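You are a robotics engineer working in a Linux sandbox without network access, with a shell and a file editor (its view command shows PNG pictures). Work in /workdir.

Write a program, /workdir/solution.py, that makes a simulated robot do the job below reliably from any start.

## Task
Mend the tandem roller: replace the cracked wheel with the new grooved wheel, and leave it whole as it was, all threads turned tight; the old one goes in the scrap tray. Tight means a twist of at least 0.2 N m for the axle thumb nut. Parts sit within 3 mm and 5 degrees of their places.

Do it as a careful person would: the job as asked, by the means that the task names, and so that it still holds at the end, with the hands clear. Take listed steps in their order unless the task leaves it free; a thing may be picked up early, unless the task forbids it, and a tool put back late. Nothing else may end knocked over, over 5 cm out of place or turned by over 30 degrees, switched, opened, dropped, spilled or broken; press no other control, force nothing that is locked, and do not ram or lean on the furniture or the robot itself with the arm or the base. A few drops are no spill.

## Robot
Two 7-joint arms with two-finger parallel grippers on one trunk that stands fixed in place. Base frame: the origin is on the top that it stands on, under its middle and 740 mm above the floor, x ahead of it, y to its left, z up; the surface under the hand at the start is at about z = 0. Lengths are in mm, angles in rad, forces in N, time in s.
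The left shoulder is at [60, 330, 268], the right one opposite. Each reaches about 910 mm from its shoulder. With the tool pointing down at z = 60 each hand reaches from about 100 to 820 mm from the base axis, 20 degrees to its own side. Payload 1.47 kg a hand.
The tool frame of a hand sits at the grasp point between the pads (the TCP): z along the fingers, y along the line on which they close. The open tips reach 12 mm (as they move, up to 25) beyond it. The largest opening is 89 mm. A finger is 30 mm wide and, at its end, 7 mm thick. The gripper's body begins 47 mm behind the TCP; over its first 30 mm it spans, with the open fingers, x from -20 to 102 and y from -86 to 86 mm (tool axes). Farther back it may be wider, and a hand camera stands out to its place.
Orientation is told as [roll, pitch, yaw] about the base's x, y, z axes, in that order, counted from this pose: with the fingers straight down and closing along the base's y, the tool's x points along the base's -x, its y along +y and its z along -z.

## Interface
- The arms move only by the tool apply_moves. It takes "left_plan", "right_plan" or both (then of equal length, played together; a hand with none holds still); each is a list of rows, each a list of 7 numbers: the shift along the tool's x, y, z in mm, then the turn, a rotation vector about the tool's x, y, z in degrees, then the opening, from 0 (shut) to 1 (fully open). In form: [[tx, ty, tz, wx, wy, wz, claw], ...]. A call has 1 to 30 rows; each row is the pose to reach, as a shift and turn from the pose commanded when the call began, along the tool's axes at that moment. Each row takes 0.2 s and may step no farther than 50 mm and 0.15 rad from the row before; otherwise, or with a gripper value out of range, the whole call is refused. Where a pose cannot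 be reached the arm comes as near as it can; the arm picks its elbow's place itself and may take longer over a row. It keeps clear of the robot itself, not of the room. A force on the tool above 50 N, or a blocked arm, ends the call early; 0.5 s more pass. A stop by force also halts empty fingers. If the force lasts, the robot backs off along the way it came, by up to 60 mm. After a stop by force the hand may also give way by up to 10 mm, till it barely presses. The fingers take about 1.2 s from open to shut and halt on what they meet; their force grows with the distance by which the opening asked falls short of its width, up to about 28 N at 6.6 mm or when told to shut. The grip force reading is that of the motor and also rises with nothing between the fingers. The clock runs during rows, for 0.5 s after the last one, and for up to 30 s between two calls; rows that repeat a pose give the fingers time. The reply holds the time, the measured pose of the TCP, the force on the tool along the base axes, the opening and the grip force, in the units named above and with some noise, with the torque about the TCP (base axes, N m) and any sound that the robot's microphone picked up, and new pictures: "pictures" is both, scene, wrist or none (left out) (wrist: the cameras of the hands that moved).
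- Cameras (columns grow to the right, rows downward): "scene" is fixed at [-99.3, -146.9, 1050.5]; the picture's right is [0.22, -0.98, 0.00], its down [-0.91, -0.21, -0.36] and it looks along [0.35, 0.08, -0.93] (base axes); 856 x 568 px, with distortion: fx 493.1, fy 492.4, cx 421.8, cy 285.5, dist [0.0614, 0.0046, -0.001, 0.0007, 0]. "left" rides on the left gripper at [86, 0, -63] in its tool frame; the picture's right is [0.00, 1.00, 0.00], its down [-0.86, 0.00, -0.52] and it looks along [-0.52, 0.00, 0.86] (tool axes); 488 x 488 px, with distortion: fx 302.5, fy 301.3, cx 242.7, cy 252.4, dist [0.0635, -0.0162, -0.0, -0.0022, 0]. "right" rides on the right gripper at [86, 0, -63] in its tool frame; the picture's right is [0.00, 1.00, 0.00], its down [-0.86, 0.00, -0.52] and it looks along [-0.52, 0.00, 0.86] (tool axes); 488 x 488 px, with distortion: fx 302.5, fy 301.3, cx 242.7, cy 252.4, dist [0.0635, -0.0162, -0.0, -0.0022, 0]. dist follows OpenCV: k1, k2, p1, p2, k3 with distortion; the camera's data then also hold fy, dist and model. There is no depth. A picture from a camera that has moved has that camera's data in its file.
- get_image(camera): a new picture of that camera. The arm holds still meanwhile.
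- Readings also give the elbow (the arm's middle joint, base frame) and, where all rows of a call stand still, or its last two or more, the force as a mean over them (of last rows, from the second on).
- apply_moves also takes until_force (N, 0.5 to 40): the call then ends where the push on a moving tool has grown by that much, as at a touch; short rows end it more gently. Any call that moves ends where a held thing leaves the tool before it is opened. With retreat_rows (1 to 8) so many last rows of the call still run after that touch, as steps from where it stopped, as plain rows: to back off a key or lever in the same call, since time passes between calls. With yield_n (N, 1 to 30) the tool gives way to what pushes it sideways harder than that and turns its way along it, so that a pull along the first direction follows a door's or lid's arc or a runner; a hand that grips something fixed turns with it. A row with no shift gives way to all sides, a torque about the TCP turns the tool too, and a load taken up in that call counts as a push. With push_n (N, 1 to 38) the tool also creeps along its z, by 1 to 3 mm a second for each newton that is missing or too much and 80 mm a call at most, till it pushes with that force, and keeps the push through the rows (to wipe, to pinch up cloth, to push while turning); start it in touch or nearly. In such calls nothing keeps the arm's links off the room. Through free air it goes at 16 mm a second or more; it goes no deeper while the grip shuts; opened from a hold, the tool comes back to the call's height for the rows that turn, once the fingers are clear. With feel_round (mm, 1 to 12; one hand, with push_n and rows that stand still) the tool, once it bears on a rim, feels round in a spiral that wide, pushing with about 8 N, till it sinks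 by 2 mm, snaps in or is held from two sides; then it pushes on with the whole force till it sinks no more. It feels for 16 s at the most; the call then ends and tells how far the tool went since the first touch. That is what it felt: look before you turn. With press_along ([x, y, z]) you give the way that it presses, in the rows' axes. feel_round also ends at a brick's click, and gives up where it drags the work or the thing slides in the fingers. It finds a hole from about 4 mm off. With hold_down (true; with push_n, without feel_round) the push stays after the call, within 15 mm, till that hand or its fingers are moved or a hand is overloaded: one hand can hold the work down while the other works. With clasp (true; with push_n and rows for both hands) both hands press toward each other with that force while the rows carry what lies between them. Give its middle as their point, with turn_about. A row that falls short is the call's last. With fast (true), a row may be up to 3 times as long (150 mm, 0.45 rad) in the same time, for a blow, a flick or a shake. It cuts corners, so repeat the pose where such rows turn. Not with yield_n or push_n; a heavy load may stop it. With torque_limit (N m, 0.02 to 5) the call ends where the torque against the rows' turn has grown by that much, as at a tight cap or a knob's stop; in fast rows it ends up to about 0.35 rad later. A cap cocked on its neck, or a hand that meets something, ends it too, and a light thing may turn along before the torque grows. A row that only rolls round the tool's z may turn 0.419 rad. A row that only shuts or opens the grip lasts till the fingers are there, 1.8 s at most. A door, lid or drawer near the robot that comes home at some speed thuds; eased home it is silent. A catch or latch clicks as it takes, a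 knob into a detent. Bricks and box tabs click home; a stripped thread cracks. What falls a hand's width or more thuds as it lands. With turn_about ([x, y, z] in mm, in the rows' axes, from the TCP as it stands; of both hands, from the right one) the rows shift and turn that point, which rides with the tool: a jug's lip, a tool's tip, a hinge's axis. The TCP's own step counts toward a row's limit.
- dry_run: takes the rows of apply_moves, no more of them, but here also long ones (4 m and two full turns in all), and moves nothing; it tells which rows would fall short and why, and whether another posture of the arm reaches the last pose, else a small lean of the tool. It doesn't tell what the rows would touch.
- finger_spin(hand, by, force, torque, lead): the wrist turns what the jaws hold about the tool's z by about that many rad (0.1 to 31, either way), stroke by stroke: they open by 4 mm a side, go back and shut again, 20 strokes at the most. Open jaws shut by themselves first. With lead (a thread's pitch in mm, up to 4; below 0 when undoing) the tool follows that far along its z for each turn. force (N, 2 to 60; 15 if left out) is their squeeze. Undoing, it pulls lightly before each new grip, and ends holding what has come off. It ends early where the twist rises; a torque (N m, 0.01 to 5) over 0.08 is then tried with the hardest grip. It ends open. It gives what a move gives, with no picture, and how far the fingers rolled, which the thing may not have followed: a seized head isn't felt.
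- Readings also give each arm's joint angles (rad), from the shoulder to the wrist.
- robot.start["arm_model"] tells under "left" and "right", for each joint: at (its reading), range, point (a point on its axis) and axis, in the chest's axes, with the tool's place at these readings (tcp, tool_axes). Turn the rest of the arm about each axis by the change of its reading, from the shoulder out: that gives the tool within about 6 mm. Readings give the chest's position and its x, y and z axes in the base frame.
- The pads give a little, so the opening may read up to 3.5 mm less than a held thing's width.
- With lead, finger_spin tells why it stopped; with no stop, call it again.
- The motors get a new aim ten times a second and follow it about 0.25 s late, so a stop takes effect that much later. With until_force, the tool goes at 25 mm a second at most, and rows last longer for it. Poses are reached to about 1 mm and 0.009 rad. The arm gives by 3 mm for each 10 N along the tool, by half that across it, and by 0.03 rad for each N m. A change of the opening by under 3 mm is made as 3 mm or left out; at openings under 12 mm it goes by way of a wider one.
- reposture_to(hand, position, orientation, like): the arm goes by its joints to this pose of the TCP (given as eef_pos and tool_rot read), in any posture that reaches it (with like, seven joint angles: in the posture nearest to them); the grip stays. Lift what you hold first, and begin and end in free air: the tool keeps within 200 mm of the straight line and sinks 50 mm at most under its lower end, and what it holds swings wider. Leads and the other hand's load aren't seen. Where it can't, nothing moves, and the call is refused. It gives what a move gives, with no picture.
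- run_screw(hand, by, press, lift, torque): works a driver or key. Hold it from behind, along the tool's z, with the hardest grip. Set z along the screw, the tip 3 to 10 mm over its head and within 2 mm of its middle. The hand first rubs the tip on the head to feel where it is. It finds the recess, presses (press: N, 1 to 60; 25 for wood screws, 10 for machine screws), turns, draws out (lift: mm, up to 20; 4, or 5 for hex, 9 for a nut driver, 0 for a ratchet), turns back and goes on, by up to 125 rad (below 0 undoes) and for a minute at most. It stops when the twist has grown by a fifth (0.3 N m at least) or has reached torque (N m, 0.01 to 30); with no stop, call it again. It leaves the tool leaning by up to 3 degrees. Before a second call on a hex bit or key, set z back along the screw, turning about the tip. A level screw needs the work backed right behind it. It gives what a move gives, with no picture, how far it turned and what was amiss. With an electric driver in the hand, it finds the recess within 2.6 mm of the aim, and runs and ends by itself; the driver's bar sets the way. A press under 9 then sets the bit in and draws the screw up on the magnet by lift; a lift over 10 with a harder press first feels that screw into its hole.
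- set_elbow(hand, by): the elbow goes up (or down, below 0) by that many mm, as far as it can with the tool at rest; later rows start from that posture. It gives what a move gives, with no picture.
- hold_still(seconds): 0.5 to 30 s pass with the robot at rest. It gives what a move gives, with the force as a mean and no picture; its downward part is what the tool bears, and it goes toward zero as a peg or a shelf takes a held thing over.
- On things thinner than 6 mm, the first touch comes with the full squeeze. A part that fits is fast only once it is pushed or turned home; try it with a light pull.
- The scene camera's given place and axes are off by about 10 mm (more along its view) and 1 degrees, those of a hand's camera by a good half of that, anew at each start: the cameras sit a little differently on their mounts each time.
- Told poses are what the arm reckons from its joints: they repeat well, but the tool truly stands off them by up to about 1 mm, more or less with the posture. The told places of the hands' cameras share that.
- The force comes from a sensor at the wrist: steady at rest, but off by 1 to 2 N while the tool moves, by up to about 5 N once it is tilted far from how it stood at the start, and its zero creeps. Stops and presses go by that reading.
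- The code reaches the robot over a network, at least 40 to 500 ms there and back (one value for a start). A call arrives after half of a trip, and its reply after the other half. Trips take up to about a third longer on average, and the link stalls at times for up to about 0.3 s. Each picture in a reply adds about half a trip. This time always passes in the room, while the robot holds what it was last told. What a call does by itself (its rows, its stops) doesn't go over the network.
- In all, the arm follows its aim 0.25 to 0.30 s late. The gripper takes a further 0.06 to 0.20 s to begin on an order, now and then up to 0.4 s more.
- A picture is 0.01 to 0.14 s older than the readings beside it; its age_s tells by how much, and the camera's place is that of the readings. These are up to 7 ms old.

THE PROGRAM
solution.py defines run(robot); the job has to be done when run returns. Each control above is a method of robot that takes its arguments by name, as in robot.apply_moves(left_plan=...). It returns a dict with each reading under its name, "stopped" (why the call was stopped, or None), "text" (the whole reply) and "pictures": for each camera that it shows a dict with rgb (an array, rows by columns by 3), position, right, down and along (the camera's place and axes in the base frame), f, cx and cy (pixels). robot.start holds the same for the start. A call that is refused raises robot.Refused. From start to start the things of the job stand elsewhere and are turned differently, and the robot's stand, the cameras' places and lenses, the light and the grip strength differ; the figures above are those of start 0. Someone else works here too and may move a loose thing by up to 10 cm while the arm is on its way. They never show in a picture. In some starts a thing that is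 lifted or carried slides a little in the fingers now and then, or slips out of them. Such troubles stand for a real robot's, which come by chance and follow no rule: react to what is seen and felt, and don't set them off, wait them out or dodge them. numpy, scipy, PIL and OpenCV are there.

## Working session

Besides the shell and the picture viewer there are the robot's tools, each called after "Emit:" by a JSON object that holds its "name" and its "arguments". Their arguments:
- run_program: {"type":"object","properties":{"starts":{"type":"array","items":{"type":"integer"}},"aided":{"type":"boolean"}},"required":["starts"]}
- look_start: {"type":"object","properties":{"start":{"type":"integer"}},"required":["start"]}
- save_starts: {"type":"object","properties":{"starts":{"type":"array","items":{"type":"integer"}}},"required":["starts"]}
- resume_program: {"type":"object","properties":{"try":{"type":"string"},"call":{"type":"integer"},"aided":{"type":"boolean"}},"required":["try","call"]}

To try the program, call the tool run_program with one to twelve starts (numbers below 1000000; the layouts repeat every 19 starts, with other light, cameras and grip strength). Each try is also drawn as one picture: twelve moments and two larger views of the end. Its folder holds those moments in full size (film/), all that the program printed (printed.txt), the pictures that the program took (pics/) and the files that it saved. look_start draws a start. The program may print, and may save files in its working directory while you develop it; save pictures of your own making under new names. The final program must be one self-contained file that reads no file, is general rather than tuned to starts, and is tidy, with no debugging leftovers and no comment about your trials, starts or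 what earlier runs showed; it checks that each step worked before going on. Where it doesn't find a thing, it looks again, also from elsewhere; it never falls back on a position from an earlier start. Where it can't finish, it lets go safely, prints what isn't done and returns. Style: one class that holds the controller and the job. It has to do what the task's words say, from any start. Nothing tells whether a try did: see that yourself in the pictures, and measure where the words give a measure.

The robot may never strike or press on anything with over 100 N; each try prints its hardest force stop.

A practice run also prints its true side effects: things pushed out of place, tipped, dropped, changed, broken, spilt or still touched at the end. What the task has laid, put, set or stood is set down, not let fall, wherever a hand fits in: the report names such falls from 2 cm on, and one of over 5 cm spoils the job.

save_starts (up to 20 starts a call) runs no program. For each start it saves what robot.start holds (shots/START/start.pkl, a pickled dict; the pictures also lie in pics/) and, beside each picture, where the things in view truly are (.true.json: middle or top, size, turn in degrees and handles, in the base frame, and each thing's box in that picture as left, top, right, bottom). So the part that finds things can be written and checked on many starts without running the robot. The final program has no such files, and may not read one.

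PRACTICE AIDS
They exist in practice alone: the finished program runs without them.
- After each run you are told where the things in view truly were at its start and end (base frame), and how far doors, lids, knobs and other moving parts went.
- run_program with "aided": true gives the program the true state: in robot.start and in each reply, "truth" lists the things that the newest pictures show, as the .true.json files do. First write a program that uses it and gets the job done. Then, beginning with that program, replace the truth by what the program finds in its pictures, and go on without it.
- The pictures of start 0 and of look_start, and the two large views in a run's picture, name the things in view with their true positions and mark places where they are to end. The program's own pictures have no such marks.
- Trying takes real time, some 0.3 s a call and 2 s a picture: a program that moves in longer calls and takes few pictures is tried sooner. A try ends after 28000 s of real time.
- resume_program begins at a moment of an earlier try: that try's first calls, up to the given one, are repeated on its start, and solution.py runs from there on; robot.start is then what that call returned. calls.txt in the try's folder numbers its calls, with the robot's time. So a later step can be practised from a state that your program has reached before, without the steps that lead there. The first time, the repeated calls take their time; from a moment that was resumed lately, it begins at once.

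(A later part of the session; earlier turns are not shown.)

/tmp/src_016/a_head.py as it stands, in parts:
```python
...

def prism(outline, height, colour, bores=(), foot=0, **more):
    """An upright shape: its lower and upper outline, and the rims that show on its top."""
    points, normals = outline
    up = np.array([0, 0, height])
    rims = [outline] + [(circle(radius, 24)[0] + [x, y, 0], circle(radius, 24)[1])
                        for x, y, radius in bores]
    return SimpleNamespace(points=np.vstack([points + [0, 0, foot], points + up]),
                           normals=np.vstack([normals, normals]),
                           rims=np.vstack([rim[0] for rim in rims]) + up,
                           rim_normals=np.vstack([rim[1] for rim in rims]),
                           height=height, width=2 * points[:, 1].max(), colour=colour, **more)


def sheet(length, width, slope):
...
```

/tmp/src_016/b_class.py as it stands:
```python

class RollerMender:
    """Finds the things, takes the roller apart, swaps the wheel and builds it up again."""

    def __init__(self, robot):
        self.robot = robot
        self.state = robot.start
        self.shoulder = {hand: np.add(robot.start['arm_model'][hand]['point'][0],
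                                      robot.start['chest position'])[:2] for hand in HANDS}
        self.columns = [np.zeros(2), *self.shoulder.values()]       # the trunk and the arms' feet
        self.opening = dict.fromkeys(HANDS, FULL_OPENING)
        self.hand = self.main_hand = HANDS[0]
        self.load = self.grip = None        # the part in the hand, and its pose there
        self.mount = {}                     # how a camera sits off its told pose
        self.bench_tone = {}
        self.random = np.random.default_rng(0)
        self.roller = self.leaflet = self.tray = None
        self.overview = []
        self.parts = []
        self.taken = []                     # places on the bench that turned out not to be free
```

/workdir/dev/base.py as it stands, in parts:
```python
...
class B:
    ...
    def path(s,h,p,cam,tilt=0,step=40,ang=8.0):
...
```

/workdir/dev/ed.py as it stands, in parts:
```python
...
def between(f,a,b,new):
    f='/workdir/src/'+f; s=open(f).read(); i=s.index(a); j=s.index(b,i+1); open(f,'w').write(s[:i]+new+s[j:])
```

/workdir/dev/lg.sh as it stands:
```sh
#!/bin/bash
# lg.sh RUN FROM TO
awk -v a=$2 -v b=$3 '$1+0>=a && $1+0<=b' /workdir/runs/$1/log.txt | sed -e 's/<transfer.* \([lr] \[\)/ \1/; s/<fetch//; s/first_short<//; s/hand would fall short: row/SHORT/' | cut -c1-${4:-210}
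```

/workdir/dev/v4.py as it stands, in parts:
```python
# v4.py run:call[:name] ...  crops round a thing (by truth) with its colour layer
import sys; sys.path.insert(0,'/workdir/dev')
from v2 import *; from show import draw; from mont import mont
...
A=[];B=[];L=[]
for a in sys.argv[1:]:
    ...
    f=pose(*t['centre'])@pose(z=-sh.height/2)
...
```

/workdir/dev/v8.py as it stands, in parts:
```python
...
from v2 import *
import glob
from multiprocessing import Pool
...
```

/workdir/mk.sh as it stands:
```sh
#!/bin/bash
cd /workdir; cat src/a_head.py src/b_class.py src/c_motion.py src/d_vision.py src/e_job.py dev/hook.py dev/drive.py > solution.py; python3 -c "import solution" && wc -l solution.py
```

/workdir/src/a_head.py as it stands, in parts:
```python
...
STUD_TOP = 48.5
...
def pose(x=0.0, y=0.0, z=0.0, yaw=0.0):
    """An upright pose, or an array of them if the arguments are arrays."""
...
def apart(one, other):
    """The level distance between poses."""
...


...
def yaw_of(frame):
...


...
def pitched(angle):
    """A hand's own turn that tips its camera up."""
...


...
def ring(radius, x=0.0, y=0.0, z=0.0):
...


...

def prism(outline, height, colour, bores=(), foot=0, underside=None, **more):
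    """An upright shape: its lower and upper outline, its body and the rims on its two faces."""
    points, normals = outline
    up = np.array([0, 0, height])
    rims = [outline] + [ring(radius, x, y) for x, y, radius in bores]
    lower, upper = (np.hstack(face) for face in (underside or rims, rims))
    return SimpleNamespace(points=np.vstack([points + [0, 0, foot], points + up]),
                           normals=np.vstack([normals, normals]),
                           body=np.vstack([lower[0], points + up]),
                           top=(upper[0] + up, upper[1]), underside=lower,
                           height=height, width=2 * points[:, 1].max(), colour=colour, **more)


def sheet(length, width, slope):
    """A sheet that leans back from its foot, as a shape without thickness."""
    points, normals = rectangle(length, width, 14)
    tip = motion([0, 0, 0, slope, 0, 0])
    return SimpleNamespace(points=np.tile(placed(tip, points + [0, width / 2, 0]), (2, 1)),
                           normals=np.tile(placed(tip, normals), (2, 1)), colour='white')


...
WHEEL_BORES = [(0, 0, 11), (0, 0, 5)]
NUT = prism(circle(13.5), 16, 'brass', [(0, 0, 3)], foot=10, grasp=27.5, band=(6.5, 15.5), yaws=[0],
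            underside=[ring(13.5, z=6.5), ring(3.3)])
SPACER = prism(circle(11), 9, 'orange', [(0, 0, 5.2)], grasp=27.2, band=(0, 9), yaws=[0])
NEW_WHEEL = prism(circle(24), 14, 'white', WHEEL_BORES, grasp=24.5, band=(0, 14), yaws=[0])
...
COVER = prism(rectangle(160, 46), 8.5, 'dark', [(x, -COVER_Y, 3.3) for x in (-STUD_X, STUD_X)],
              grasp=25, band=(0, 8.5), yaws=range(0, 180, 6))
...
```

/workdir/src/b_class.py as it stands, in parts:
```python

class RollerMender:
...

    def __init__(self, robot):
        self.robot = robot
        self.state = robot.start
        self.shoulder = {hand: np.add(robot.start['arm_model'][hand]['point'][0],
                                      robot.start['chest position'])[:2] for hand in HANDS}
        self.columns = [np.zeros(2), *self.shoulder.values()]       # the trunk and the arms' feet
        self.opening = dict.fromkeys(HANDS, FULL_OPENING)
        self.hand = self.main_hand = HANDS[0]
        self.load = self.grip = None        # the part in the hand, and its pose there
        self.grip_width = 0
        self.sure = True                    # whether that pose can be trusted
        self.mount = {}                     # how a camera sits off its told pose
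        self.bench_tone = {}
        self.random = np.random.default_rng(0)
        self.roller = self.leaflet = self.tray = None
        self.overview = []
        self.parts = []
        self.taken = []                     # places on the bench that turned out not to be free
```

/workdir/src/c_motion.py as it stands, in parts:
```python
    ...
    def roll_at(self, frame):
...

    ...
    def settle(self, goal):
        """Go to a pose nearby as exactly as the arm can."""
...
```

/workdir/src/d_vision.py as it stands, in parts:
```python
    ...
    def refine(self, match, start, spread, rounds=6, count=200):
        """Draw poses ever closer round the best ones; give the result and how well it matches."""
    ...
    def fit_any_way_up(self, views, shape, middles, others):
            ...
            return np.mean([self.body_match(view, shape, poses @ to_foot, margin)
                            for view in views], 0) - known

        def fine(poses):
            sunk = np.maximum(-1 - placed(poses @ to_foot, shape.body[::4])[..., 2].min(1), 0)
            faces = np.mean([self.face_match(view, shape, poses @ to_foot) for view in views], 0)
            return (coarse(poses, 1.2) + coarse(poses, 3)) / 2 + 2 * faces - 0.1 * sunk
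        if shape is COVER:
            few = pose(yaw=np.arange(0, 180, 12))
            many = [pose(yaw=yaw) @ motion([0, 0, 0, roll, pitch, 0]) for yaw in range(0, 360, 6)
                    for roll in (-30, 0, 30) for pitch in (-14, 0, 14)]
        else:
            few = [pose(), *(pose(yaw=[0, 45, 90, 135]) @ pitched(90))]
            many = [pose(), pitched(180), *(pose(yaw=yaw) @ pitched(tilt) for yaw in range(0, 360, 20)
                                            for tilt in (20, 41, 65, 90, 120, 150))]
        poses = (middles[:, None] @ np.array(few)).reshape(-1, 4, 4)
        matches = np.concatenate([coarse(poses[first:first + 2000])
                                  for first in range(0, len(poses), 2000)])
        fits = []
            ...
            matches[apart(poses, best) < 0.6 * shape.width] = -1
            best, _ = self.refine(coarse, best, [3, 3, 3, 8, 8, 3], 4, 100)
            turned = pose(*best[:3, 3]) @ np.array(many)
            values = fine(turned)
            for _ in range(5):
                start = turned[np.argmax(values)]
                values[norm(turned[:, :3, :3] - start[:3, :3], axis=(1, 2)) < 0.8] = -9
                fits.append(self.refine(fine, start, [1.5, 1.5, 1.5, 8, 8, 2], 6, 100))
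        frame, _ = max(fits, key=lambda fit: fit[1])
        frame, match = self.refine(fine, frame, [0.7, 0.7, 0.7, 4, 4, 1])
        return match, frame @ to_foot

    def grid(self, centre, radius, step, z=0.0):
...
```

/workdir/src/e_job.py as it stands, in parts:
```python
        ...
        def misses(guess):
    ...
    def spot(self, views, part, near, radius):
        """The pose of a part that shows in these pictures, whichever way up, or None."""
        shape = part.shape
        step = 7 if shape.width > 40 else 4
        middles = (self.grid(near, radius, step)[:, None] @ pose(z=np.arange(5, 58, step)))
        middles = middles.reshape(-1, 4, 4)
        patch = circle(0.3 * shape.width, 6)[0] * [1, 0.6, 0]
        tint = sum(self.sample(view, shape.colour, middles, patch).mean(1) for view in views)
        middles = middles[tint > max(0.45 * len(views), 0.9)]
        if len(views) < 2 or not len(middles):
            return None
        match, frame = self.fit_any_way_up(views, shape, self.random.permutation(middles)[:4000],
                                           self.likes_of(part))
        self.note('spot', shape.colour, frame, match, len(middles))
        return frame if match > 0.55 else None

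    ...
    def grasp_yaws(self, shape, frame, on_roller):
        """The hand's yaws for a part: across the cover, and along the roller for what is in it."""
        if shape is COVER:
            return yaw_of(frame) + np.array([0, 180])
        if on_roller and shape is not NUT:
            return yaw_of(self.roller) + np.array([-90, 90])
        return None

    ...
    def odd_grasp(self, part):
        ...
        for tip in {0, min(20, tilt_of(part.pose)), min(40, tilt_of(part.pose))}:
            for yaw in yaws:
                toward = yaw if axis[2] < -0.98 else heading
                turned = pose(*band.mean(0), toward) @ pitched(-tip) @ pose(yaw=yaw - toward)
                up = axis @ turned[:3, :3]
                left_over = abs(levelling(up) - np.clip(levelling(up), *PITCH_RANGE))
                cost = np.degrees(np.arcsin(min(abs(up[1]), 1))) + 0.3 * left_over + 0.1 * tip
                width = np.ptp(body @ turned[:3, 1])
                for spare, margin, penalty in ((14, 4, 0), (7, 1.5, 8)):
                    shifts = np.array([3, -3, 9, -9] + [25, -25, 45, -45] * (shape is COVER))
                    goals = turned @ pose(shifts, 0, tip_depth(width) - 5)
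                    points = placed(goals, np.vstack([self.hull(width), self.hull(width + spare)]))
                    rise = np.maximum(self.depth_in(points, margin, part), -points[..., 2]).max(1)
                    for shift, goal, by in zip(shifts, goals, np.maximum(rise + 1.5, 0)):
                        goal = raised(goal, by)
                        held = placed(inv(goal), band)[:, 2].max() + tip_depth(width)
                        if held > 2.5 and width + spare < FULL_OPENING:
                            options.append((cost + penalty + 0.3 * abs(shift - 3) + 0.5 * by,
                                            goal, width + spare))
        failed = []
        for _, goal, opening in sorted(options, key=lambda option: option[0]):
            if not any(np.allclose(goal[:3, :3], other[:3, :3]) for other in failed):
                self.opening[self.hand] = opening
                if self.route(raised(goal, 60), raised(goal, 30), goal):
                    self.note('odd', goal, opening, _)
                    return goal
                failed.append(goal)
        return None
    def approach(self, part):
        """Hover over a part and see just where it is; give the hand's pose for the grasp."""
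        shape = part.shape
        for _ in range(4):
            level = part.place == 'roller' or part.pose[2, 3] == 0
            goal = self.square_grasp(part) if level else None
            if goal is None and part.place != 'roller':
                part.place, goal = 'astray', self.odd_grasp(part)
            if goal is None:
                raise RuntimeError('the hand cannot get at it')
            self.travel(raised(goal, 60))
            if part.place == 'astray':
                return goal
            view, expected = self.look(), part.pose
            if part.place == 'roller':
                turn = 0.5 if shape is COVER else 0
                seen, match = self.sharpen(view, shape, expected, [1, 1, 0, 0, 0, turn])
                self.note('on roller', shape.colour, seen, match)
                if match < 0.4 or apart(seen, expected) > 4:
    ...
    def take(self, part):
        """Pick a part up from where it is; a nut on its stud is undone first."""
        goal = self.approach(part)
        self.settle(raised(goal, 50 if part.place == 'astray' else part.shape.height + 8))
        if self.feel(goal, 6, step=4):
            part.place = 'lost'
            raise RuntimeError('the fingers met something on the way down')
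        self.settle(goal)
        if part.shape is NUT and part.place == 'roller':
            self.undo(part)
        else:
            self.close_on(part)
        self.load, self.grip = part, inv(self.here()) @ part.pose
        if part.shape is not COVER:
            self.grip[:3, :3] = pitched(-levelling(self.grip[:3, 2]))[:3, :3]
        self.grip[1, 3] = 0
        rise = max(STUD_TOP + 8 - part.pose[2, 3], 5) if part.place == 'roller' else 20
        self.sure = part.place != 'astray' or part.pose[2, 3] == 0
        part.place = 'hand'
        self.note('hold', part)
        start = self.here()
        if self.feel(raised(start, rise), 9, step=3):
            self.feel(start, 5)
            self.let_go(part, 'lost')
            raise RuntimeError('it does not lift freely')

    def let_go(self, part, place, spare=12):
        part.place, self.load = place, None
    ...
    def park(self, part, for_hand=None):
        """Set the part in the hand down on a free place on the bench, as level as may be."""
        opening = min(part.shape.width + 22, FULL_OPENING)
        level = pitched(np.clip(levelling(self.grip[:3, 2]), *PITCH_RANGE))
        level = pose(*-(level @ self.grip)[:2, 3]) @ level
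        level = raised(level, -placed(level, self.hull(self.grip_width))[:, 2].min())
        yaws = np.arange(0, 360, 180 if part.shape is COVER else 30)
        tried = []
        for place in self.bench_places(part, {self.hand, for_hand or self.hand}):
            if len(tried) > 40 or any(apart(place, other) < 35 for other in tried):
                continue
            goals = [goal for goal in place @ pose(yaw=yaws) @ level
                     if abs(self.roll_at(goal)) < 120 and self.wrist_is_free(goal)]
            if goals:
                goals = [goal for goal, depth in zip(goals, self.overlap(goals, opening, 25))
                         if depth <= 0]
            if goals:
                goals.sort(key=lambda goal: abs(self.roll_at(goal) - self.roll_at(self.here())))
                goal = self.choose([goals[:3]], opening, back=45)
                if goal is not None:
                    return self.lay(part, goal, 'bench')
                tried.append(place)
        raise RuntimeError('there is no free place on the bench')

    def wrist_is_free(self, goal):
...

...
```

```bash
cd /workdir && sed -i 's/^import glob$/import glob\nfrom solution import _fmt/; s/Pool(4)/Pool(2)/' dev/v8.py && OMP_NUM_THREADS=1 python3 dev/v8.py all '017_start6' | tail -n +7; python3 dev/v4.py 017_start0:170:n:258,134,14 017_start0:176:n:258,134,14 017_start0:181:n:258,134,14 017_start6:340:c:500,-18,30 017_start6:345:c:500,-18,30 017_start6:350:c:500,-18,30
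```

```text
017_start6 350 dark None 0.32 truth None
017_start6 376 dark [ 416.8 -145.4    3.5] t0 m1.71 1.4s truth None 
017_start6 422 orange [508.4  -5.2   5. ] t178 m1.85 0.8s truth None 
017_start6 446 orange [ 684.4 -119.5    4.6] t177 m1.82 0.8s truth None 
017_start6 458 orange [ 684.8 -119.6    4.8] t178 m1.87 0.7s truth None 
017_start6 482 orange [541.8 -97.9   4.9] t179 m1.84 0.9s truth None 
017_start6 523 brown [ 597.7 -109.5   16.8] t154 m1.51 0.9s truth None 
017_start6 552 brown [ 570.1 -224.9    7.2] t180 m1.68 0.8s truth None 
017_start6 577 brown [ 437.  -100.4   10.3] t172 m1.42 0.9s truth None 
017_start6 589 brown [ 436.8 -100.5   10.3] t172 m1.51 0.9s truth None 
017_start6 618 brown [391.5 -65.3   7. ] t180 m1.68 0.9s truth None 
017_start6 670 white [585.5  26.3   7.9] t179 m1.78 1.0s truth None 
017_start6 694 white [434.4 -56.6   7.5] t179 m1.88 0.9s truth None 
017_start6 706 white [434.6 -56.7   7.6] t0 m1.81 0.9s truth None 
017_start0:170:n:258,134,14 172 look<look<views_round<locate (258, 134, 14) ? [-0.3   0.1   4.76]
017_start0:176:n:258,134,14 176 look<look<views_round<locate (258, 134, 14) ? [-0.3   0.1   4.82]
017_start0:181:n:258,134,14 181 look<look<views_round<locate (258, 134, 14) ? [-0.29  0.1   4.81]
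017_start6:340:c:500,-18,30 342 look<look<views_round<locate (500, -18, 30) ? [-0.19  0.    5.02]
017_start6:345:c:500,-18,30 346 look<look<views_round<locate (500, -18, 30) ? [-0.2   0.02  4.93]
017_start6:350:c:500,-18,30 350 look<look<views_round<locate (500, -18, 30) ? [-0.2   0.01  4.82]
```

View /workdir/v/a.png

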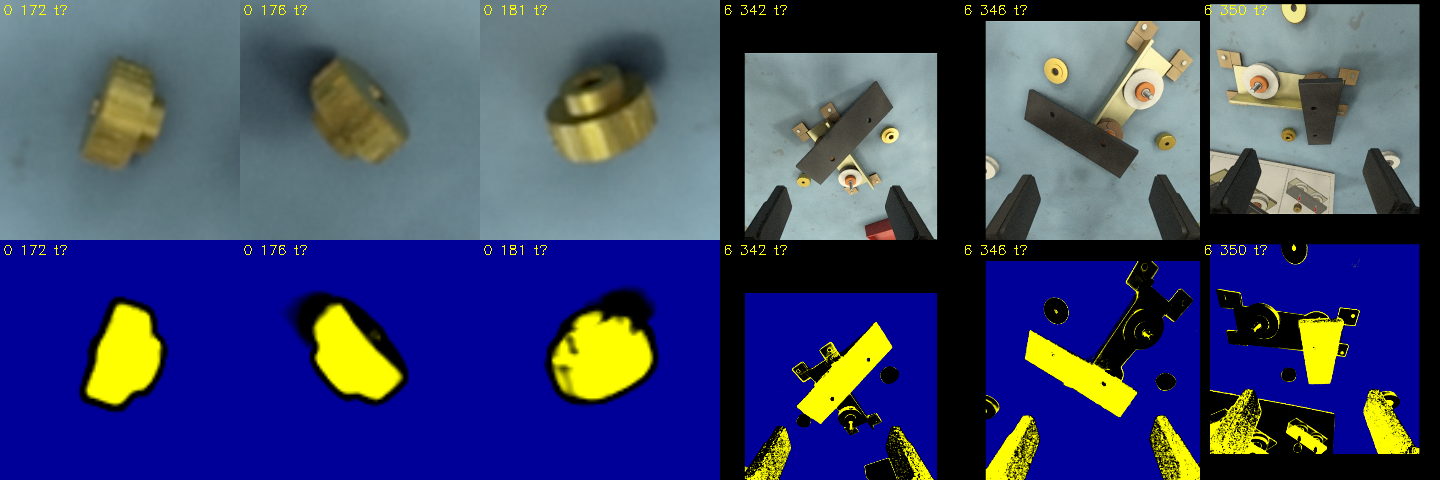

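```bash
cd /workdir && python3 - <<'EOF'
import sys; sys.path.insert(0,'dev'); from ed import *
between('a_head.py','def prism(','def sheet(','''def prism(outline, height, colour, bores=(), foot=0, **more):
    """An upright shape: its lower and upper outline, its body and the rims on its two faces."""
    points, normals = outline
    up = np.array([0, 0, height])
    rims = np.hstack([outline] + [ring(radius, x, y) for x, y, radius in bores])
    return SimpleNamespace(points=np.vstack([points + [0, 0, foot], points + up]),
                           normals=np.vstack([normals, normals]),
                           body=np.vstack([points, points + up]),
                           top=(rims[0] + up, rims[1]), underside=rims,
                           height=height, width=2 * points[:, 1].max(), colour=colour, **more)


''')
sub('a_head.py','''band=(6.5, 15.5), yaws=[0],
            underside=[ring(13.5, z=6.5), ring(3.3)])
''','''band=(6.5, 15.5), yaws=[0])
NUT.underside = np.hstack([ring(13.5, z=6.5), ring(3.3)])           # its head stands on a boss
NUT.body = np.vstack([ring(7)[0], ring(13.5, z=6.5)[0], ring(13.5, z=16)[0]])
''')
sub('d_vision.py','''            few = pose(yaw=np.arange(0, 180, 12))
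''','''            few = [pose(yaw=yaw) @ pitched(tilt) for yaw in range(0, 360, 15) for tilt in (7, 28)]
''')
sub('d_vision.py',"for pitch in (-14, 0, 14)]","for pitch in (-30, -15, 0, 15, 30)]")
sub('e_job.py',"self.random.permutation(middles)[:4000],","self.random.permutation(middles)[:3000],")
EOF
grep -n "def sheet" src/a_head.py; ./mk.sh; OMP_NUM_THREADS=1 python3 dev/v8.py all '017_*' | cut -c1-150
```

```text
154:def sheet(length, width, slope):
1428 solution.py
017_start0 152 brass [207.  111.7   8.8] t176 m1.85 1.0s truth None 
017_start0 181 brass [258.3 135.7  15.2] t101 m1.12 0.9s truth ([258.0, 134.0, 14.0], 90) err 2.1 11 <<<<
017_start0 211 brass [255.6 136.6   7.7] t0 m1.82 1.0s truth ([255.0, 136.0, 8.0], 0) err 0.9 0
017_start0 284 brass [77.6 66.7  8.8] t179 m1.89 0.9s truth ([77.0, 66.0, 8.0], 180) err 1.2 1
017_start0 313 brass [101.   76.2   7.9] t3 m1.67 1.0s truth ([100.0, 75.0, 8.0], 0) err 1.5 3
017_start0 355 dark [76.4 79.7  3.7] t0 m1.56 2.3s truth ([76.0, 79.0, 4.0], 0) err 0.9 0
017_start0 377 dark [76.3 79.7  3.5] t0 m1.62 2.6s truth ([76.0, 79.0, 4.0], 0) err 0.9 0
017_start0 400 dark [76.3 79.7  3.8] t1 m1.55 2.6s truth ([76.0, 79.0, 4.0], 0) err 0.8 1
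017_start0 422 dark [76.1 79.7  3.9] t1 m1.56 2.8s truth ([76.0, 79.0, 4.0], 0) err 0.8 1
017_start0 446 dark [76.2 79.7  3.6] t0 m1.58 2.6s truth ([76.0, 79.0, 4.0], 0) err 0.8 0
017_start0 468 dark [76.2 79.6  3.8] t0 m1.60 2.7s truth ([76.0, 79.0, 4.0], 0) err 0.7 0
017_start1 137 brass [545.7 -15.8   8.3] t177 m1.86 0.9s truth None 
017_start5 224 brass [209.7 189.5  45.3] t2 m1.86 1.0s truth ([210.0, 189.0, 46.0], 0) err 0.9 2
017_start5 252 brass [265.8 251.1   7.7] t3 m2.00 1.0s truth ([266.0, 250.0, 8.0], 0) err 1.2 3
017_start5 276 brass [230.5 214.6   9.4] t177 m1.48 1.0s truth ([230.0, 215.0, 8.0], 180) err 1.5 3
017_start6 137 brass [507.4 -45.7  45.2] t2 m1.77 1.0s truth ([507.0, -45.0, 46.0], 0) err 1.1 2
017_start6 163 brass [ 550.7 -144.5    7.8] t2 m1.87 1.1s truth ([550.0, -144.0, 8.0], 0) err 0.9 2
017_start6 222 brass [532.3 -18.3   8.8] t178 m1.50 1.0s truth None 
017_start6 266 dark [ 506.8 -103.7   11.9] t18 m1.00 2.0s truth ([507.0, -104.0, 15.0], 29) err 3.1 11 <<<<
017_start6 293 dark [ 509.2 -108.8   12.4] t24 m1.60 2.0s truth ([509.0, -108.0, 14.0], 26) err 1.7 2
017_start6 325 dark [ 391.  -106.     3.6] t0 m1.80 1.9s truth ([391.0, -106.0, 4.0], 0) err 0.4 0
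017_start6 350 dark [500.7 -21.1  34.1] t23 m1.59 2.2s truth None 
017_start6 376 dark [ 416.8 -145.5    3.5] t0 m1.71 1.8s truth None 
017_start6 422 orange [508.4  -5.2   5. ] t178 m1.85 0.9s truth None 
017_start6 446 orange [ 684.4 -119.5    4.6] t177 m1.82 0.9s truth None 
017_start6 458 orange [ 684.8 -119.6    4.8] t178 m1.87 0.7s truth None 
017_start6 482 orange [541.8 -97.9   4.9] t179 m1.84 0.9s truth None 
017_start6 523 brown [ 597.7 -109.5   16.8] t154 m1.51 0.8s truth None 
017_start6 552 brown [ 570.1 -224.9    7.2] t180 m1.68 0.8s truth None 
017_start6 577 brown [ 437.  -100.4   10.3] t172 m1.42 0.8s truth None 
017_start6 589 brown [ 436.8 -100.5   10.3] t172 m1.51 0.8s truth None 
017_start6 618 brown [391.5 -65.3   7. ] t180 m1.68 0.8s truth None 
017_start6 670 white [585.5  26.3   7.9] t179 m1.78 1.0s truth None 
017_start6 694 white [434.4 -56.6   7.5] t179 m1.88 0.9s truth None 
017_start6 706 white [434.6 -56.7   7.6] t0 m1.81 0.8s truth None 
```

```bash
cd /workdir && python3 - <<'EOF'
import sys; sys.path.insert(0,'dev'); from ed import *
sub('d_vision.py','''        frame, _ = max(fits, key=lambda fit: fit[1])
        frame, match = self.refine(fine, frame, [0.7, 0.7, 0.7, 4, 4, 1])
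        return match, frame @ to_foot
''','''        for spread in ([1.5, 1.5, 1.5, 9, 9, 2], [1, 1, 1, 6, 6, 1], [0.5, 0.5, 0.5, 3, 3, 1]):
            fits.append(self.refine(fine, max(fits, key=lambda fit: fit[1])[0], spread, 8))
        frame, match = max(fits, key=lambda fit: fit[1])
        return match, frame @ to_foot
''')
sub('b_class.py','''        self.taken = []                     # places on the bench that turned out not to be free
''','''        self.cover_yaws = np.array([0, 180])    # of the hand on the cover, that work at the roller
        self.taken = []                     # places on the bench that turned out not to be free
        self.misses = []                    # hand poses in which a grasp came to nothing
''')
sub('e_job.py','''            return yaw_of(frame) + np.array([0, 180])
        if on_roller and''','''            return yaw_of(frame) + self.cover_yaws
        if on_roller and''')
sub('e_job.py',"((14, 4, 0), (7, 1.5, 8))","((14, 4.5, 0), (7, 2.5, 14), (5, 1, 30))")
sub('e_job.py','''                            options.append((cost + penalty + 0.3 * abs(shift - 3) + 0.5 * by,
                                            goal, width + spare))
''','''                            tried = sum(np.allclose(goal[:3, :3], miss[:3, :3], atol=0.15)
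                                        and apart(goal, miss) < 10 for miss in self.misses)
                            options.append((cost + penalty + 0.3 * abs(shift - 3) + 0.5 * by
                                            + 25 * tried, goal, width + spare))
''')
sub('e_job.py','''        goal = self.approach(part)
        self.settle(''','''        goal = self.approach(part)
        self.misses.append(goal)
        self.settle(''')
sub('e_job.py','''        rise = max(STUD_TOP''','''        if part.shape is COVER and part.place == 'roller':
            self.cover_yaws = np.round([-yaw_of(self.grip) / 180]) * 180
        rise = max(STUD_TOP''')
sub('e_job.py','''            raise RuntimeError('it does not lift freely')
''','''            raise RuntimeError('it does not lift freely')
        self.misses.pop()
''')
sub('e_job.py','''        tried = []
        for place in self.bench_places''','''        again = pose(yaw=self.cover_yaws[0] + yaw_of(self.grip) if part.shape is COVER else 0)
        tried = []
        for place in self.bench_places''')
sub('e_job.py','''            goals = [goal for goal in place @ pose(yaw=yaws) @ level
                     if abs(self.roll_at(goal)) < 120 and self.wrist_is_free(goal)]
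''','''            goals = [goal for goal in place @ pose(yaw=yaws) @ level if self.wrist_is_free(goal)
                     and max(abs(self.roll_at(goal)), abs(self.roll_at(goal @ again))) < 120]
''')
sub('e_job.py','''        if goal is None:
            raise RuntimeError('the hand cannot get to its seat')''','''        if goal is None:
            self.sure = False
            raise RuntimeError('the hand cannot get to its seat')''')
EOF
sed -i "s/^DROPS = .*/DROPS = {}/" dev/drive.py; ./mk.sh; python3 dev/lint.py; OMP_NUM_THREADS=1 python3 dev/v8.py dark '017_start6' | cut -c1-150
```

```text
1439 solution.py
unused methods []
unused globals []
017_start6 266 dark [ 506.9 -104.1   14.2] t29 m1.50 2.5s truth ([507.0, -104.0, 15.0], 29) err 0.8 0
017_start6 293 dark [ 509.2 -108.7   13. ] t25 m1.65 3.1s truth ([509.0, -108.0, 14.0], 26) err 1.3 1
017_start6 325 dark [ 391.  -106.     3.5] t0 m1.80 2.8s truth ([391.0, -106.0, 4.0], 0) err 0.5 0
017_start6 350 dark [500.7 -21.1  34.1] t23 m1.60 3.2s truth None 
017_start6 376 dark [ 416.8 -145.5    3.5] t0 m1.72 2.3s truth None 
```

Emit:
{"name": "run_program", "arguments": {"starts": [5,18,8,13], "aided": true}}

```text
start 5: the program ran to its end; ended at 1161 s after 651 calls; force stops 0; side effects: none; picture: runs/018_start5/film.png
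truly, at the start (base frame, mm): grooved wheel middle [296.0, 436.0, 7.0], turned 127.0 degrees; grooved wheel middle [185.0, 211.0, 13.0], turned -90.0 degrees; carriage cover middle [193.0, 250.0, 34.0], turned -90.0 degrees; axle thumb nut middle [185.0, 289.0, 45.0], turned -90.0 degrees; axle thumb nut middle [185.0, 211.0, 45.0], turned -90.0 degrees; cracked wheel middle [185.0, 289.0, 13.0], turned -90.0 degrees; scrap tray top [170.0, -50.0, 4.0], turned -90.0 degrees; leaflet middle [523.0, 240.0, 133.0], turned -97.0 degrees; short offcut middle [805.0, 4.0, 422.0], turned 88.0 degrees; scrap tray middle [170.0, -50.0, 15.0], turned -90.0 degrees; short offcut middle [870.0, 16.0, 422.0], turned 89.0 degrees; tandem roller carriage middle [193.0, 250.0, 24.0], turned -90.0 degrees
truly, at the end (base frame, mm): grooved wheel middle [185.0, 289.0, 13.0], turned -57.0 degrees; grooved wheel middle [185.0, 211.0, 13.0], turned -88.0 degrees; carriage cover middle [193.0, 249.0, 33.0], turned -91.0 degrees; axle thumb nut middle [185.0, 289.0, 45.0], turned -52.0 degrees; axle thumb nut middle [185.0, 211.0, 45.0], turned -3.0 degrees; cracked wheel middle [169.0, -50.0, 11.0], turned -90.0 degrees; scrap tray top [170.0, -50.0, 4.0], turned -90.0 degrees; tandem roller carriage middle [193.0, 250.0, 24.0], turned -90.0 degrees; scrap tray middle [170.0, -50.0, 15.0], turned -90.0 degrees; leaflet middle [523.0, 240.0, 133.0], turned -97.0 degrees
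DONE tw0.31 tw0.32

start 18: the program ran to its end; ended at 1072 s after 690 calls; force stops 0; side effects: none; picture: runs/018_start18/film.png
truly, at the start (base frame, mm): grooved wheel middle [185.0, 211.0, 13.0], turned -90.0 degrees; carriage cover middle [193.0, 250.0, 34.0], turned -90.0 degrees; axle thumb nut middle [185.0, 289.0, 45.0], turned -90.0 degrees; axle thumb nut middle [185.0, 211.0, 45.0], turned -90.0 degrees; cracked wheel middle [185.0, 289.0, 13.0], turned -90.0 degrees; scrap tray top [170.0, -50.0, 4.0], turned -90.0 degrees; leaflet middle [469.0, 329.0, 133.0], turned -78.0 degrees; scrap tray middle [170.0, -50.0, 15.0], turned -90.0 degrees; tandem roller carriage middle [193.0, 250.0, 24.0], turned -90.0 degrees
truly, at the end (base frame, mm): grooved wheel middle [185.0, 289.0, 13.0], turned 40.0 degrees; grooved wheel middle [185.0, 211.0, 13.0], turned -90.0 degrees; carriage cover middle [192.0, 249.0, 33.0], turned -91.0 degrees; axle thumb nut middle [185.0, 289.0, 45.0], turned -47.0 degrees; axle thumb nut middle [185.0, 211.0, 45.0], turned 161.0 degrees; cracked wheel middle [170.0, -50.0, 11.0], turned -90.0 degrees; scrap tray top [170.0, -50.0, 4.0], turned -90.0 degrees; tandem roller carriage middle [193.0, 250.0, 24.0], turned -90.0 degrees; scrap tray middle [170.0, -50.0, 15.0], turned -90.0 degrees; leaflet middle [469.0, 329.0, 133.0], turned -78.0 degrees
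DONE 408:spacer:it left the fingers tw0.33 tw0.32

start 8: the program ran to its end; ended at 762 s after 499 calls; force stops 0; side effects: none; picture: runs/018_start8/film.png
truly, at the start (base frame, mm): grooved wheel middle [767.0, 147.0, 7.0], turned -7.0 degrees; grooved wheel middle [511.0, 65.0, 13.0], turned 180.0 degrees; carriage cover middle [550.0, 57.0, 34.0], turned 180.0 degrees; axle thumb nut middle [589.0, 65.0, 45.0], turned 180.0 degrees; axle thumb nut middle [511.0, 65.0, 45.0], turned 180.0 degrees; cracked wheel middle [589.0, 65.0, 13.0], turned 180.0 degrees; scrap tray top [250.0, 80.0, 4.0], turned 180.0 degrees; leaflet middle [555.0, -172.0, 133.0], turned -173.0 degrees; scrap tray middle [250.0, 80.0, 15.0], turned 180.0 degrees; tandem roller carriage middle [550.0, 57.0, 24.0], turned 180.0 degrees
truly, at the end (base frame, mm): grooved wheel middle [589.0, 64.0, 13.0], turned -75.0 degrees; grooved wheel middle [511.0, 65.0, 13.0], turned 179.0 degrees; carriage cover middle [550.0, 57.0, 33.0], turned 179.0 degrees; axle thumb nut middle [589.0, 64.0, 45.0], turned -142.0 degrees; axle thumb nut middle [511.0, 65.0, 45.0], turned 33.0 degrees; cracked wheel middle [250.0, 79.0, 11.0], turned 8.0 degrees; scrap tray top [250.0, 80.0, 4.0], turned 180.0 degrees; tandem roller carriage middle [550.0, 57.0, 24.0], turned 180.0 degrees; leaflet middle [555.0, -172.0, 133.0], turned -173.0 degrees; short offcut middle [304.0, -555.0, 422.0], turned -2.0 degrees; scrap tray middle [250.0, 80.0, 15.0], turned 180.0 degrees
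DONE 240:fitted:it left the fingers tw0.34 tw0.34

start 13: the program ran to its end; ended at 822 s after 538 calls; force stops 0; side effects: none; picture: runs/018_start13/film.png
truly, at the start (base frame, mm): grooved wheel middle [729.0, -6.0, 7.0], turned -125.0 degrees; grooved wheel middle [511.0, 65.0, 13.0], turned 180.0 degrees; carriage cover middle [550.0, 57.0, 34.0], turned 180.0 degrees; axle thumb nut middle [589.0, 65.0, 45.0], turned 180.0 degrees; axle thumb nut middle [511.0, 65.0, 45.0], turned 180.0 degrees; cracked wheel middle [589.0, 65.0, 13.0], turned 180.0 degrees; scrap tray top [250.0, 80.0, 4.0], turned 180.0 degrees; leaflet middle [660.0, -200.0, 133.0], turned 167.0 degrees; tandem roller carriage middle [550.0, 57.0, 24.0], turned 180.0 degrees; scrap tray middle [250.0, 80.0, 15.0], turned 180.0 degrees
truly, at the end (base frame, mm): grooved wheel middle [589.0, 64.0, 13.0], turned 163.0 degrees; grooved wheel middle [510.0, 64.0, 13.0], turned 180.0 degrees; carriage cover middle [549.0, 57.0, 33.0], turned -180.0 degrees; axle thumb nut middle [589.0, 64.0, 45.0], turned -123.0 degrees; axle thumb nut middle [511.0, 64.0, 45.0], turned 18.0 degrees; cracked wheel middle [249.0, 78.0, 11.0], turned -1.0 degrees; scrap tray top [250.0, 80.0, 4.0], turned 180.0 degrees; tandem roller carriage middle [550.0, 56.0, 24.0], turned 180.0 degrees; short offcut middle [304.0, -555.0, 422.0], turned -2.0 degrees; scrap tray middle [250.0, 80.0, 15.0], turned 180.0 degrees; leaflet middle [660.0, -200.0, 133.0], turned 167.0 degrees
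DONE 300:new wh:the arm did not get through (out o 346:cover:it left the fingers tw0.24 tw0.23
```

```bash
cd /workdir; dev/lg.sh 018_start13 288 306 240; n=$(grep "## twist" runs/018_start13/log.txt | tail -1 | cut -d' ' -f1); dev/lg.sh 018_start13 $((n-34)) $((n+1)) 150 | sed -e 's/apply_ //; s/<mount_part.*step_with//' | cut -c1-140
```

```text
288 417.8 apply_ jaws<close_on<take<step_with l [408.9, -16.5, 24.4] yaw 0.2 lean 0.3 F [0.6, -0.3, 0.5] Tz 0.03 w 47.3 g 19.1 q [0.6, 0.4, 0.2, 2.2, -0.1, 0.6, 0.9]
288 417.8 ## hold new wheel
288 417.8    truth grooved[410.0, -17.0, 7.0]y-100.0t0
289 419.8 apply_ feel<take<step_with<step_with l [408.3, -17.1, 44.7] yaw 0.2 lean 0.3 F [0.2, -0.2, -0.2] Tz 0.03 w 47.3 g 19.3 q [0.6, 0.4, 0.2, 2.2, -0.1, 0.6, 0.9]
290 419.8 dry route<choose<mount_part
291 419.8 dry route<travel<mount_part
292 424.4 apply_ follow<travel<mount_part<step_with l [588.0, 64.9, 82.5] yaw -89.8 lean 0.1 F [0.5, -0.3, -0.2] Tz 0.03 w 47.3 g 20.2 q [0.2, 0.6, 0.4, 1.7, -0.3, 0.9, -0.9]
293 424.4 pic left look<look<see_grip<mount_part
293 424.4 ## grip 1.81 0.40 0.78
293 424.4    truth grooved[588.0, 64.0, 65.0]y170.0t0
294 425.9 apply_ follow<settle<mount_part<step_with l [588.2, 65.0, 78.5] yaw -90.3 lean 0.1 F [0.7, -0.3, -0.2] Tz 0.03 w 47.3 g 19.7 q [0.2, 0.6, 0.4, 1.7, -0.3, 0.9, -0.9]
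295 429.2 apply_ feel<mount_part<step_with<step_with l [588.7, 65.1, 51.9] yaw -90.3 lean 0.1 F [-0.1, 0.0, 0.0] Tz 0.03 w 47.3 g 19.5 q [0.2, 0.6, 0.3, 1.7, -0.3, 0.8, -0.9] stopped in row 13 (left hand): the force on the tool changed by a
295 429.2 ## gap 21.50
296 448.1 apply_ mount_part<step_with<step_with l [588.4, 65.5, 28.2] yaw -92.4 lean 0.3 F [-1.0, 2.8, 10.5] Tz 0.0 w 46.3 g 17.9 q [0.2, 0.7, 0.3, 1.7, -0.3, 0.8, -1.0] the left tool went since the first touch: [-0.4, 0.4, -2.1]
297 449.1 apply_ feel<mount_part<step_with<step_with l [588.7, 65.1, 28.0] yaw -92.4 lean 0.3 F [-2.3, 2.9, 13.5] Tz 0.01 w 46.3 g 18.3 q [0.2, 0.7, 0.3, 1.7, -0.3, 0.8, -1.0]
297 449.1 ## gap -2.40
298 451.3 apply_ jaws<let_go<mount_part<step_with l [588.1, 65.0, 27.9] yaw -92.4 lean 0.1 F [0.3, -0.5, 0.6] Tz 0.03 w 59.5 g 0.0 q [0.2, 0.7, 0.3, 1.7, -0.3, 0.8, -1.0]
299 452.6 apply_ follow<let_go<mount_part<step_with l [586.2, 65.6, 64.2] yaw -92.4 lean 0.1 F [0.2, -0.2, 0.3] Tz 0.03 w 59.5 g 0.0 q [0.2, 0.6, 0.4, 1.7, -0.3, 0.9, -1.0]
300 453.6 apply_ follow<let_go<mount_part<step_with l [588.5, 64.2, 28.8] yaw -92.4 lean 0.1 F [0.9, -0.6, 0.7] Tz 0.03 w 59.5 g 0.0 q [0.2, 0.7, 0.3, 1.7, -0.3, 0.8, -1.0]
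300 453.6 ## TROUBLE new wheel the arm did not get through (out of reach)
301 457.6 apply_ feel<back_off l [588.3, 64.1, 90.0] yaw -92.4 lean 0.1 F [0.6, -0.3, 0.4] Tz 0.02 w 59.5 g 0.1 q [0.2, 0.6, 0.4, 1.7, -0.3, 0.9, -1.0]
302 457.6 dry route<choose<square_grasp
303 457.6 dry route<travel<approach
304 459.1 apply_ follow<travel<approach<take l [588.1, 64.2, 90.4] yaw -90.1 lean 0.1 F [0.5, -0.4, 0.3] Tz 0.03 w 60.0 g 0.1 q [0.2, 0.6, 0.4, 1.7, -0.3, 0.9, -0.9]
305 459.1 pic left look<look<approach<take
305 459.1 ## on roller white <587.4 64.8 6.0 y179.8 l0.0> 0.61
305 459.1    truth grooved[588.0, 65.0, 13.0]y163.0t0
306 460.6 apply_ follow<settle<take<step_with l [587.3, 64.2, 52.1] yaw -90.2 lean 0.1 F [0.4, -0.1, 0.4] Tz 0.03 w 59.5 g 0.0 q [0.2, 0.6, 0.3, 1.7, -0.3, 0.8, -0.9]
500 770.7 roll<stroke<tighten<mount_part l [510.6, 64.5, 65.4] yaw -176.1 lean 0.2 F [0.8, 0.5, 0.5] Tz 0.02 w 25.9 g 19.6 q [-0.1, 0.5, 0.7
501 771.9 jaws<regrip<tighten<mount_part l [510.3, 64.1, 65.2] yaw -176.1 lean 0.2 F [0.2, -0.2, 0.6] Tz 0.05 w 38.4 g 0.0 q [-0.1, 0.5, 0.7
502 775.4 roll<regrip<tighten<mount_part l [510.5, 64.2, 65.6] yaw 114.1 lean 0.2 F [0.1, -0.3, 0.7] Tz 0.05 w 38.4 g 0.1 q [0.7, 0.4, -0.2,
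503 776.7 jaws<close_on<regrip<tighten l [510.6, 64.1, 65.7] yaw 114.0 lean 0.3 F [-0.1, -0.6, 0.8] Tz 0.06 w 26.9 g 20.2 q [0.7, 0.4, -0.2,
504 782.0 roll<stroke<tighten<mount_part l [510.1, 64.2, 64.3] yaw -121.8 lean 0.1 F [-2.2, -0.2, 1.2] Tz 0.08 w 26.4 g 20.2 q [0.1, 0.4, 0.
504 782.0 ## ran down 6.02
505 783.5 jaws<tighten l [510.8, 64.7, 65.1] yaw -121.8 lean 0.1 F [0.0, -0.2, 0.3] Tz 0.05 w 37.7 g 0.1 q [0.1, 0.4, 0.5,
506 785.2 roll<regrip<tighten<mount_part l [510.2, 64.7, 63.9] yaw -45.6 lean 0.3 F [0.0, -0.3, 0.3] Tz 0.04 w 37.7 g 0.1 q [0.3, 0.4, 0.2, 
507 786.3 follow<settle<regrip<tighten l [510.0, 64.2, 64.6] yaw -45.7 lean 0.2 F [-0.1, -0.1, 0.6] Tz 0.04 w 37.7 g 0.0 q [0.3, 0.4, 0.3, 2
508 787.6 jaws<close_on<regrip<tighten l [510.4, 64.7, 64.6] yaw -45.7 lean 0.1 F [1.2, 0.9, 0.5] Tz 0.08 w 26.9 g 19.7 q [0.3, 0.4, 0.3, 2.
509 788.6 roll<tighten l [510.4, 64.7, 64.6] yaw -50.7 lean 0.1 F [0.3, 0.0, 0.3] Tz 0.13 w 26.9 g 20.6 q [0.3, 0.4, 0.3, 
510 789.7 roll<tighten l [510.4, 64.7, 64.5] yaw -55.6 lean 0.0 F [0.3, 0.0, 0.7] Tz 0.24 w 26.9 g 20.2 q [0.3, 0.4, 0.3, 
511 790.8 roll<tighten l [510.6, 65.2, 64.3] yaw -60.5 lean 0.0 F [0.1, 0.7, 0.6] Tz 0.17 w 26.9 g 19.8 q [0.3, 0.4, 0.3, 
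512 792.6 roll<tighten l [510.6, 64.7, 64.1] yaw -65.5 lean 0.1 F [1.5, -0.4, 0.6] Tz 0.12 w 26.9 g 20.0 q [0.2, 0.4, 0.3,
513 793.7 roll<tighten l [510.6, 64.9, 64.9] yaw -70.7 lean 0.2 F [0.1, 0.0, 0.3] Tz 0.11 w 26.9 g 19.7 q [0.2, 0.4, 0.3, 
514 794.8 roll<tighten l [510.4, 64.1, 64.5] yaw -76.0 lean 0.2 F [-0.9, 0.0, 0.3] Tz 0.07 w 26.4 g 19.6 q [0.2, 0.4, 0.3,
515 795.9 roll<tighten l [510.6, 64.4, 64.6] yaw -80.4 lean 0.2 F [2.3, 0.0, 0.4] Tz 0.24 w 25.9 g 19.8 q [0.2, 0.4, 0.4, 
516 797.0 roll<tighten l [510.7, 64.7, 64.5] yaw -85.4 lean 0.2 F [1.0, 0.2, 0.6] Tz 0.28 w 25.9 g 19.6 q [0.2, 0.4, 0.4, 
517 798.0 roll<tighten l [510.6, 64.6, 64.5] yaw -90.3 lean 0.3 F [0.5, -0.1, 0.3] Tz 0.25 w 26.4 g 19.7 q [0.2, 0.4, 0.4,
518 799.1 roll<tighten l [510.6, 65.2, 64.1] yaw -95.6 lean 0.2 F [0.2, 0.9, 0.4] Tz 0.17 w 26.9 g 19.4 q [0.2, 0.4, 0.4, 
519 800.2 roll<tighten l [510.5, 64.2, 64.6] yaw -100.8 lean 0.3 F [0.2, -0.3, 0.6] Tz 0.14 w 26.9 g 20.2 q [0.1, 0.4, 0.4
520 802.0 roll<tighten l [510.7, 64.6, 64.4] yaw -105.8 lean 0.2 F [-0.2, 0.8, 0.0] Tz 0.13 w 26.9 g 19.9 q [0.1, 0.4, 0.4
521 803.3 roll<tighten l [511.1, 64.6, 65.6] yaw -110.9 lean 0.3 F [1.4, -0.4, 0.1] Tz 0.06 w 26.4 g 20.0 q [0.1, 0.4, 0.4
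522 804.4 roll<tighten l [510.9, 64.5, 65.3] yaw -115.7 lean 0.3 F [0.3, 0.3, 0.4] Tz 0.18 w 25.9 g 19.8 q [0.1, 0.4, 0.5,
523 805.5 roll<tighten l [511.3, 65.1, 65.3] yaw -120.2 lean 0.3 F [2.0, 0.9, -0.7] Tz 0.27 w 26.4 g 20.1 q [0.1, 0.4, 0.5
524 806.6 roll<tighten l [510.4, 64.2, 64.8] yaw -125.7 lean 0.2 F [1.1, 0.6, -0.4] Tz 0.22 w 26.9 g 20.0 q [0.1, 0.5, 0.5
525 807.6 roll<tighten l [511.1, 64.6, 64.8] yaw -130.7 lean 0.3 F [3.0, 0.2, -1.5] Tz 0.2 w 26.9 g 20.0 q [0.1, 0.5, 0.5,
526 808.7 roll<tighten l [511.2, 64.5, 64.9] yaw -135.8 lean 0.3 F [3.0, 1.1, -1.2] Tz 0.14 w 26.9 g 19.9 q [0.0, 0.5, 0.5
527 809.8 roll<tighten l [511.2, 64.7, 65.0] yaw -140.9 lean 0.2 F [2.4, 1.5, -0.4] Tz 0.08 w 26.9 g 20.0 q [0.0, 0.5, 0.5
528 810.9 roll<tighten l [510.6, 64.1, 65.0] yaw -145.7 lean 0.3 F [0.7, 0.3, 0.5] Tz 0.13 w 25.9 g 19.5 q [0.0, 0.5, 0.6,
529 811.9 roll<tighten l [510.8, 64.7, 65.2] yaw -150.4 lean 0.3 F [0.8, -0.4, -0.7] Tz 0.26 w 26.4 g 20.2 q [-0.0, 0.5, 0
530 813.0 roll<tighten l [510.5, 64.7, 65.6] yaw -155.8 lean 0.2 F [-0.5, 2.0, 0.4] Tz 0.26 w 26.9 g 20.1 q [-0.0, 0.5, 0.
531 814.1 roll<tighten l [510.4, 64.5, 65.1] yaw -160.6 lean 0.2 F [-1.1, 1.4, 0.6] Tz 0.19 w 26.9 g 20.2 q [-0.0, 0.5, 0.
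532 815.2 roll<tighten l [510.5, 64.2, 65.8] yaw -165.8 lean 0.2 F [-0.1, 1.2, 0.3] Tz 0.09 w 26.9 g 19.6 q [-0.1, 0.5, 0.
533 816.3 roll<tighten l [510.4, 64.1, 64.9] yaw -170.8 lean 0.2 F [-1.1, 1.4, 0.6] Tz 0.09 w 26.4 g 19.9 q [-0.1, 0.5, 0.
534 817.4 roll<tighten l [510.7, 64.3, 64.7] yaw -175.5 lean 0.2 F [1.0, 1.1, 0.4] Tz 0.19 w 25.9 g 20.0 q [-0.1, 0.5, 0.7
534 817.4 ## twist 0.23 25
535 819.2 jaws<let_go l [510.7, 64.2, 64.5] yaw -176.0 lean 0.2 F [-0.1, 0.0, 0.4] Tz 0.05 w 39.1 g 0.2 q [-0.1, 0.5, 0.7,
```

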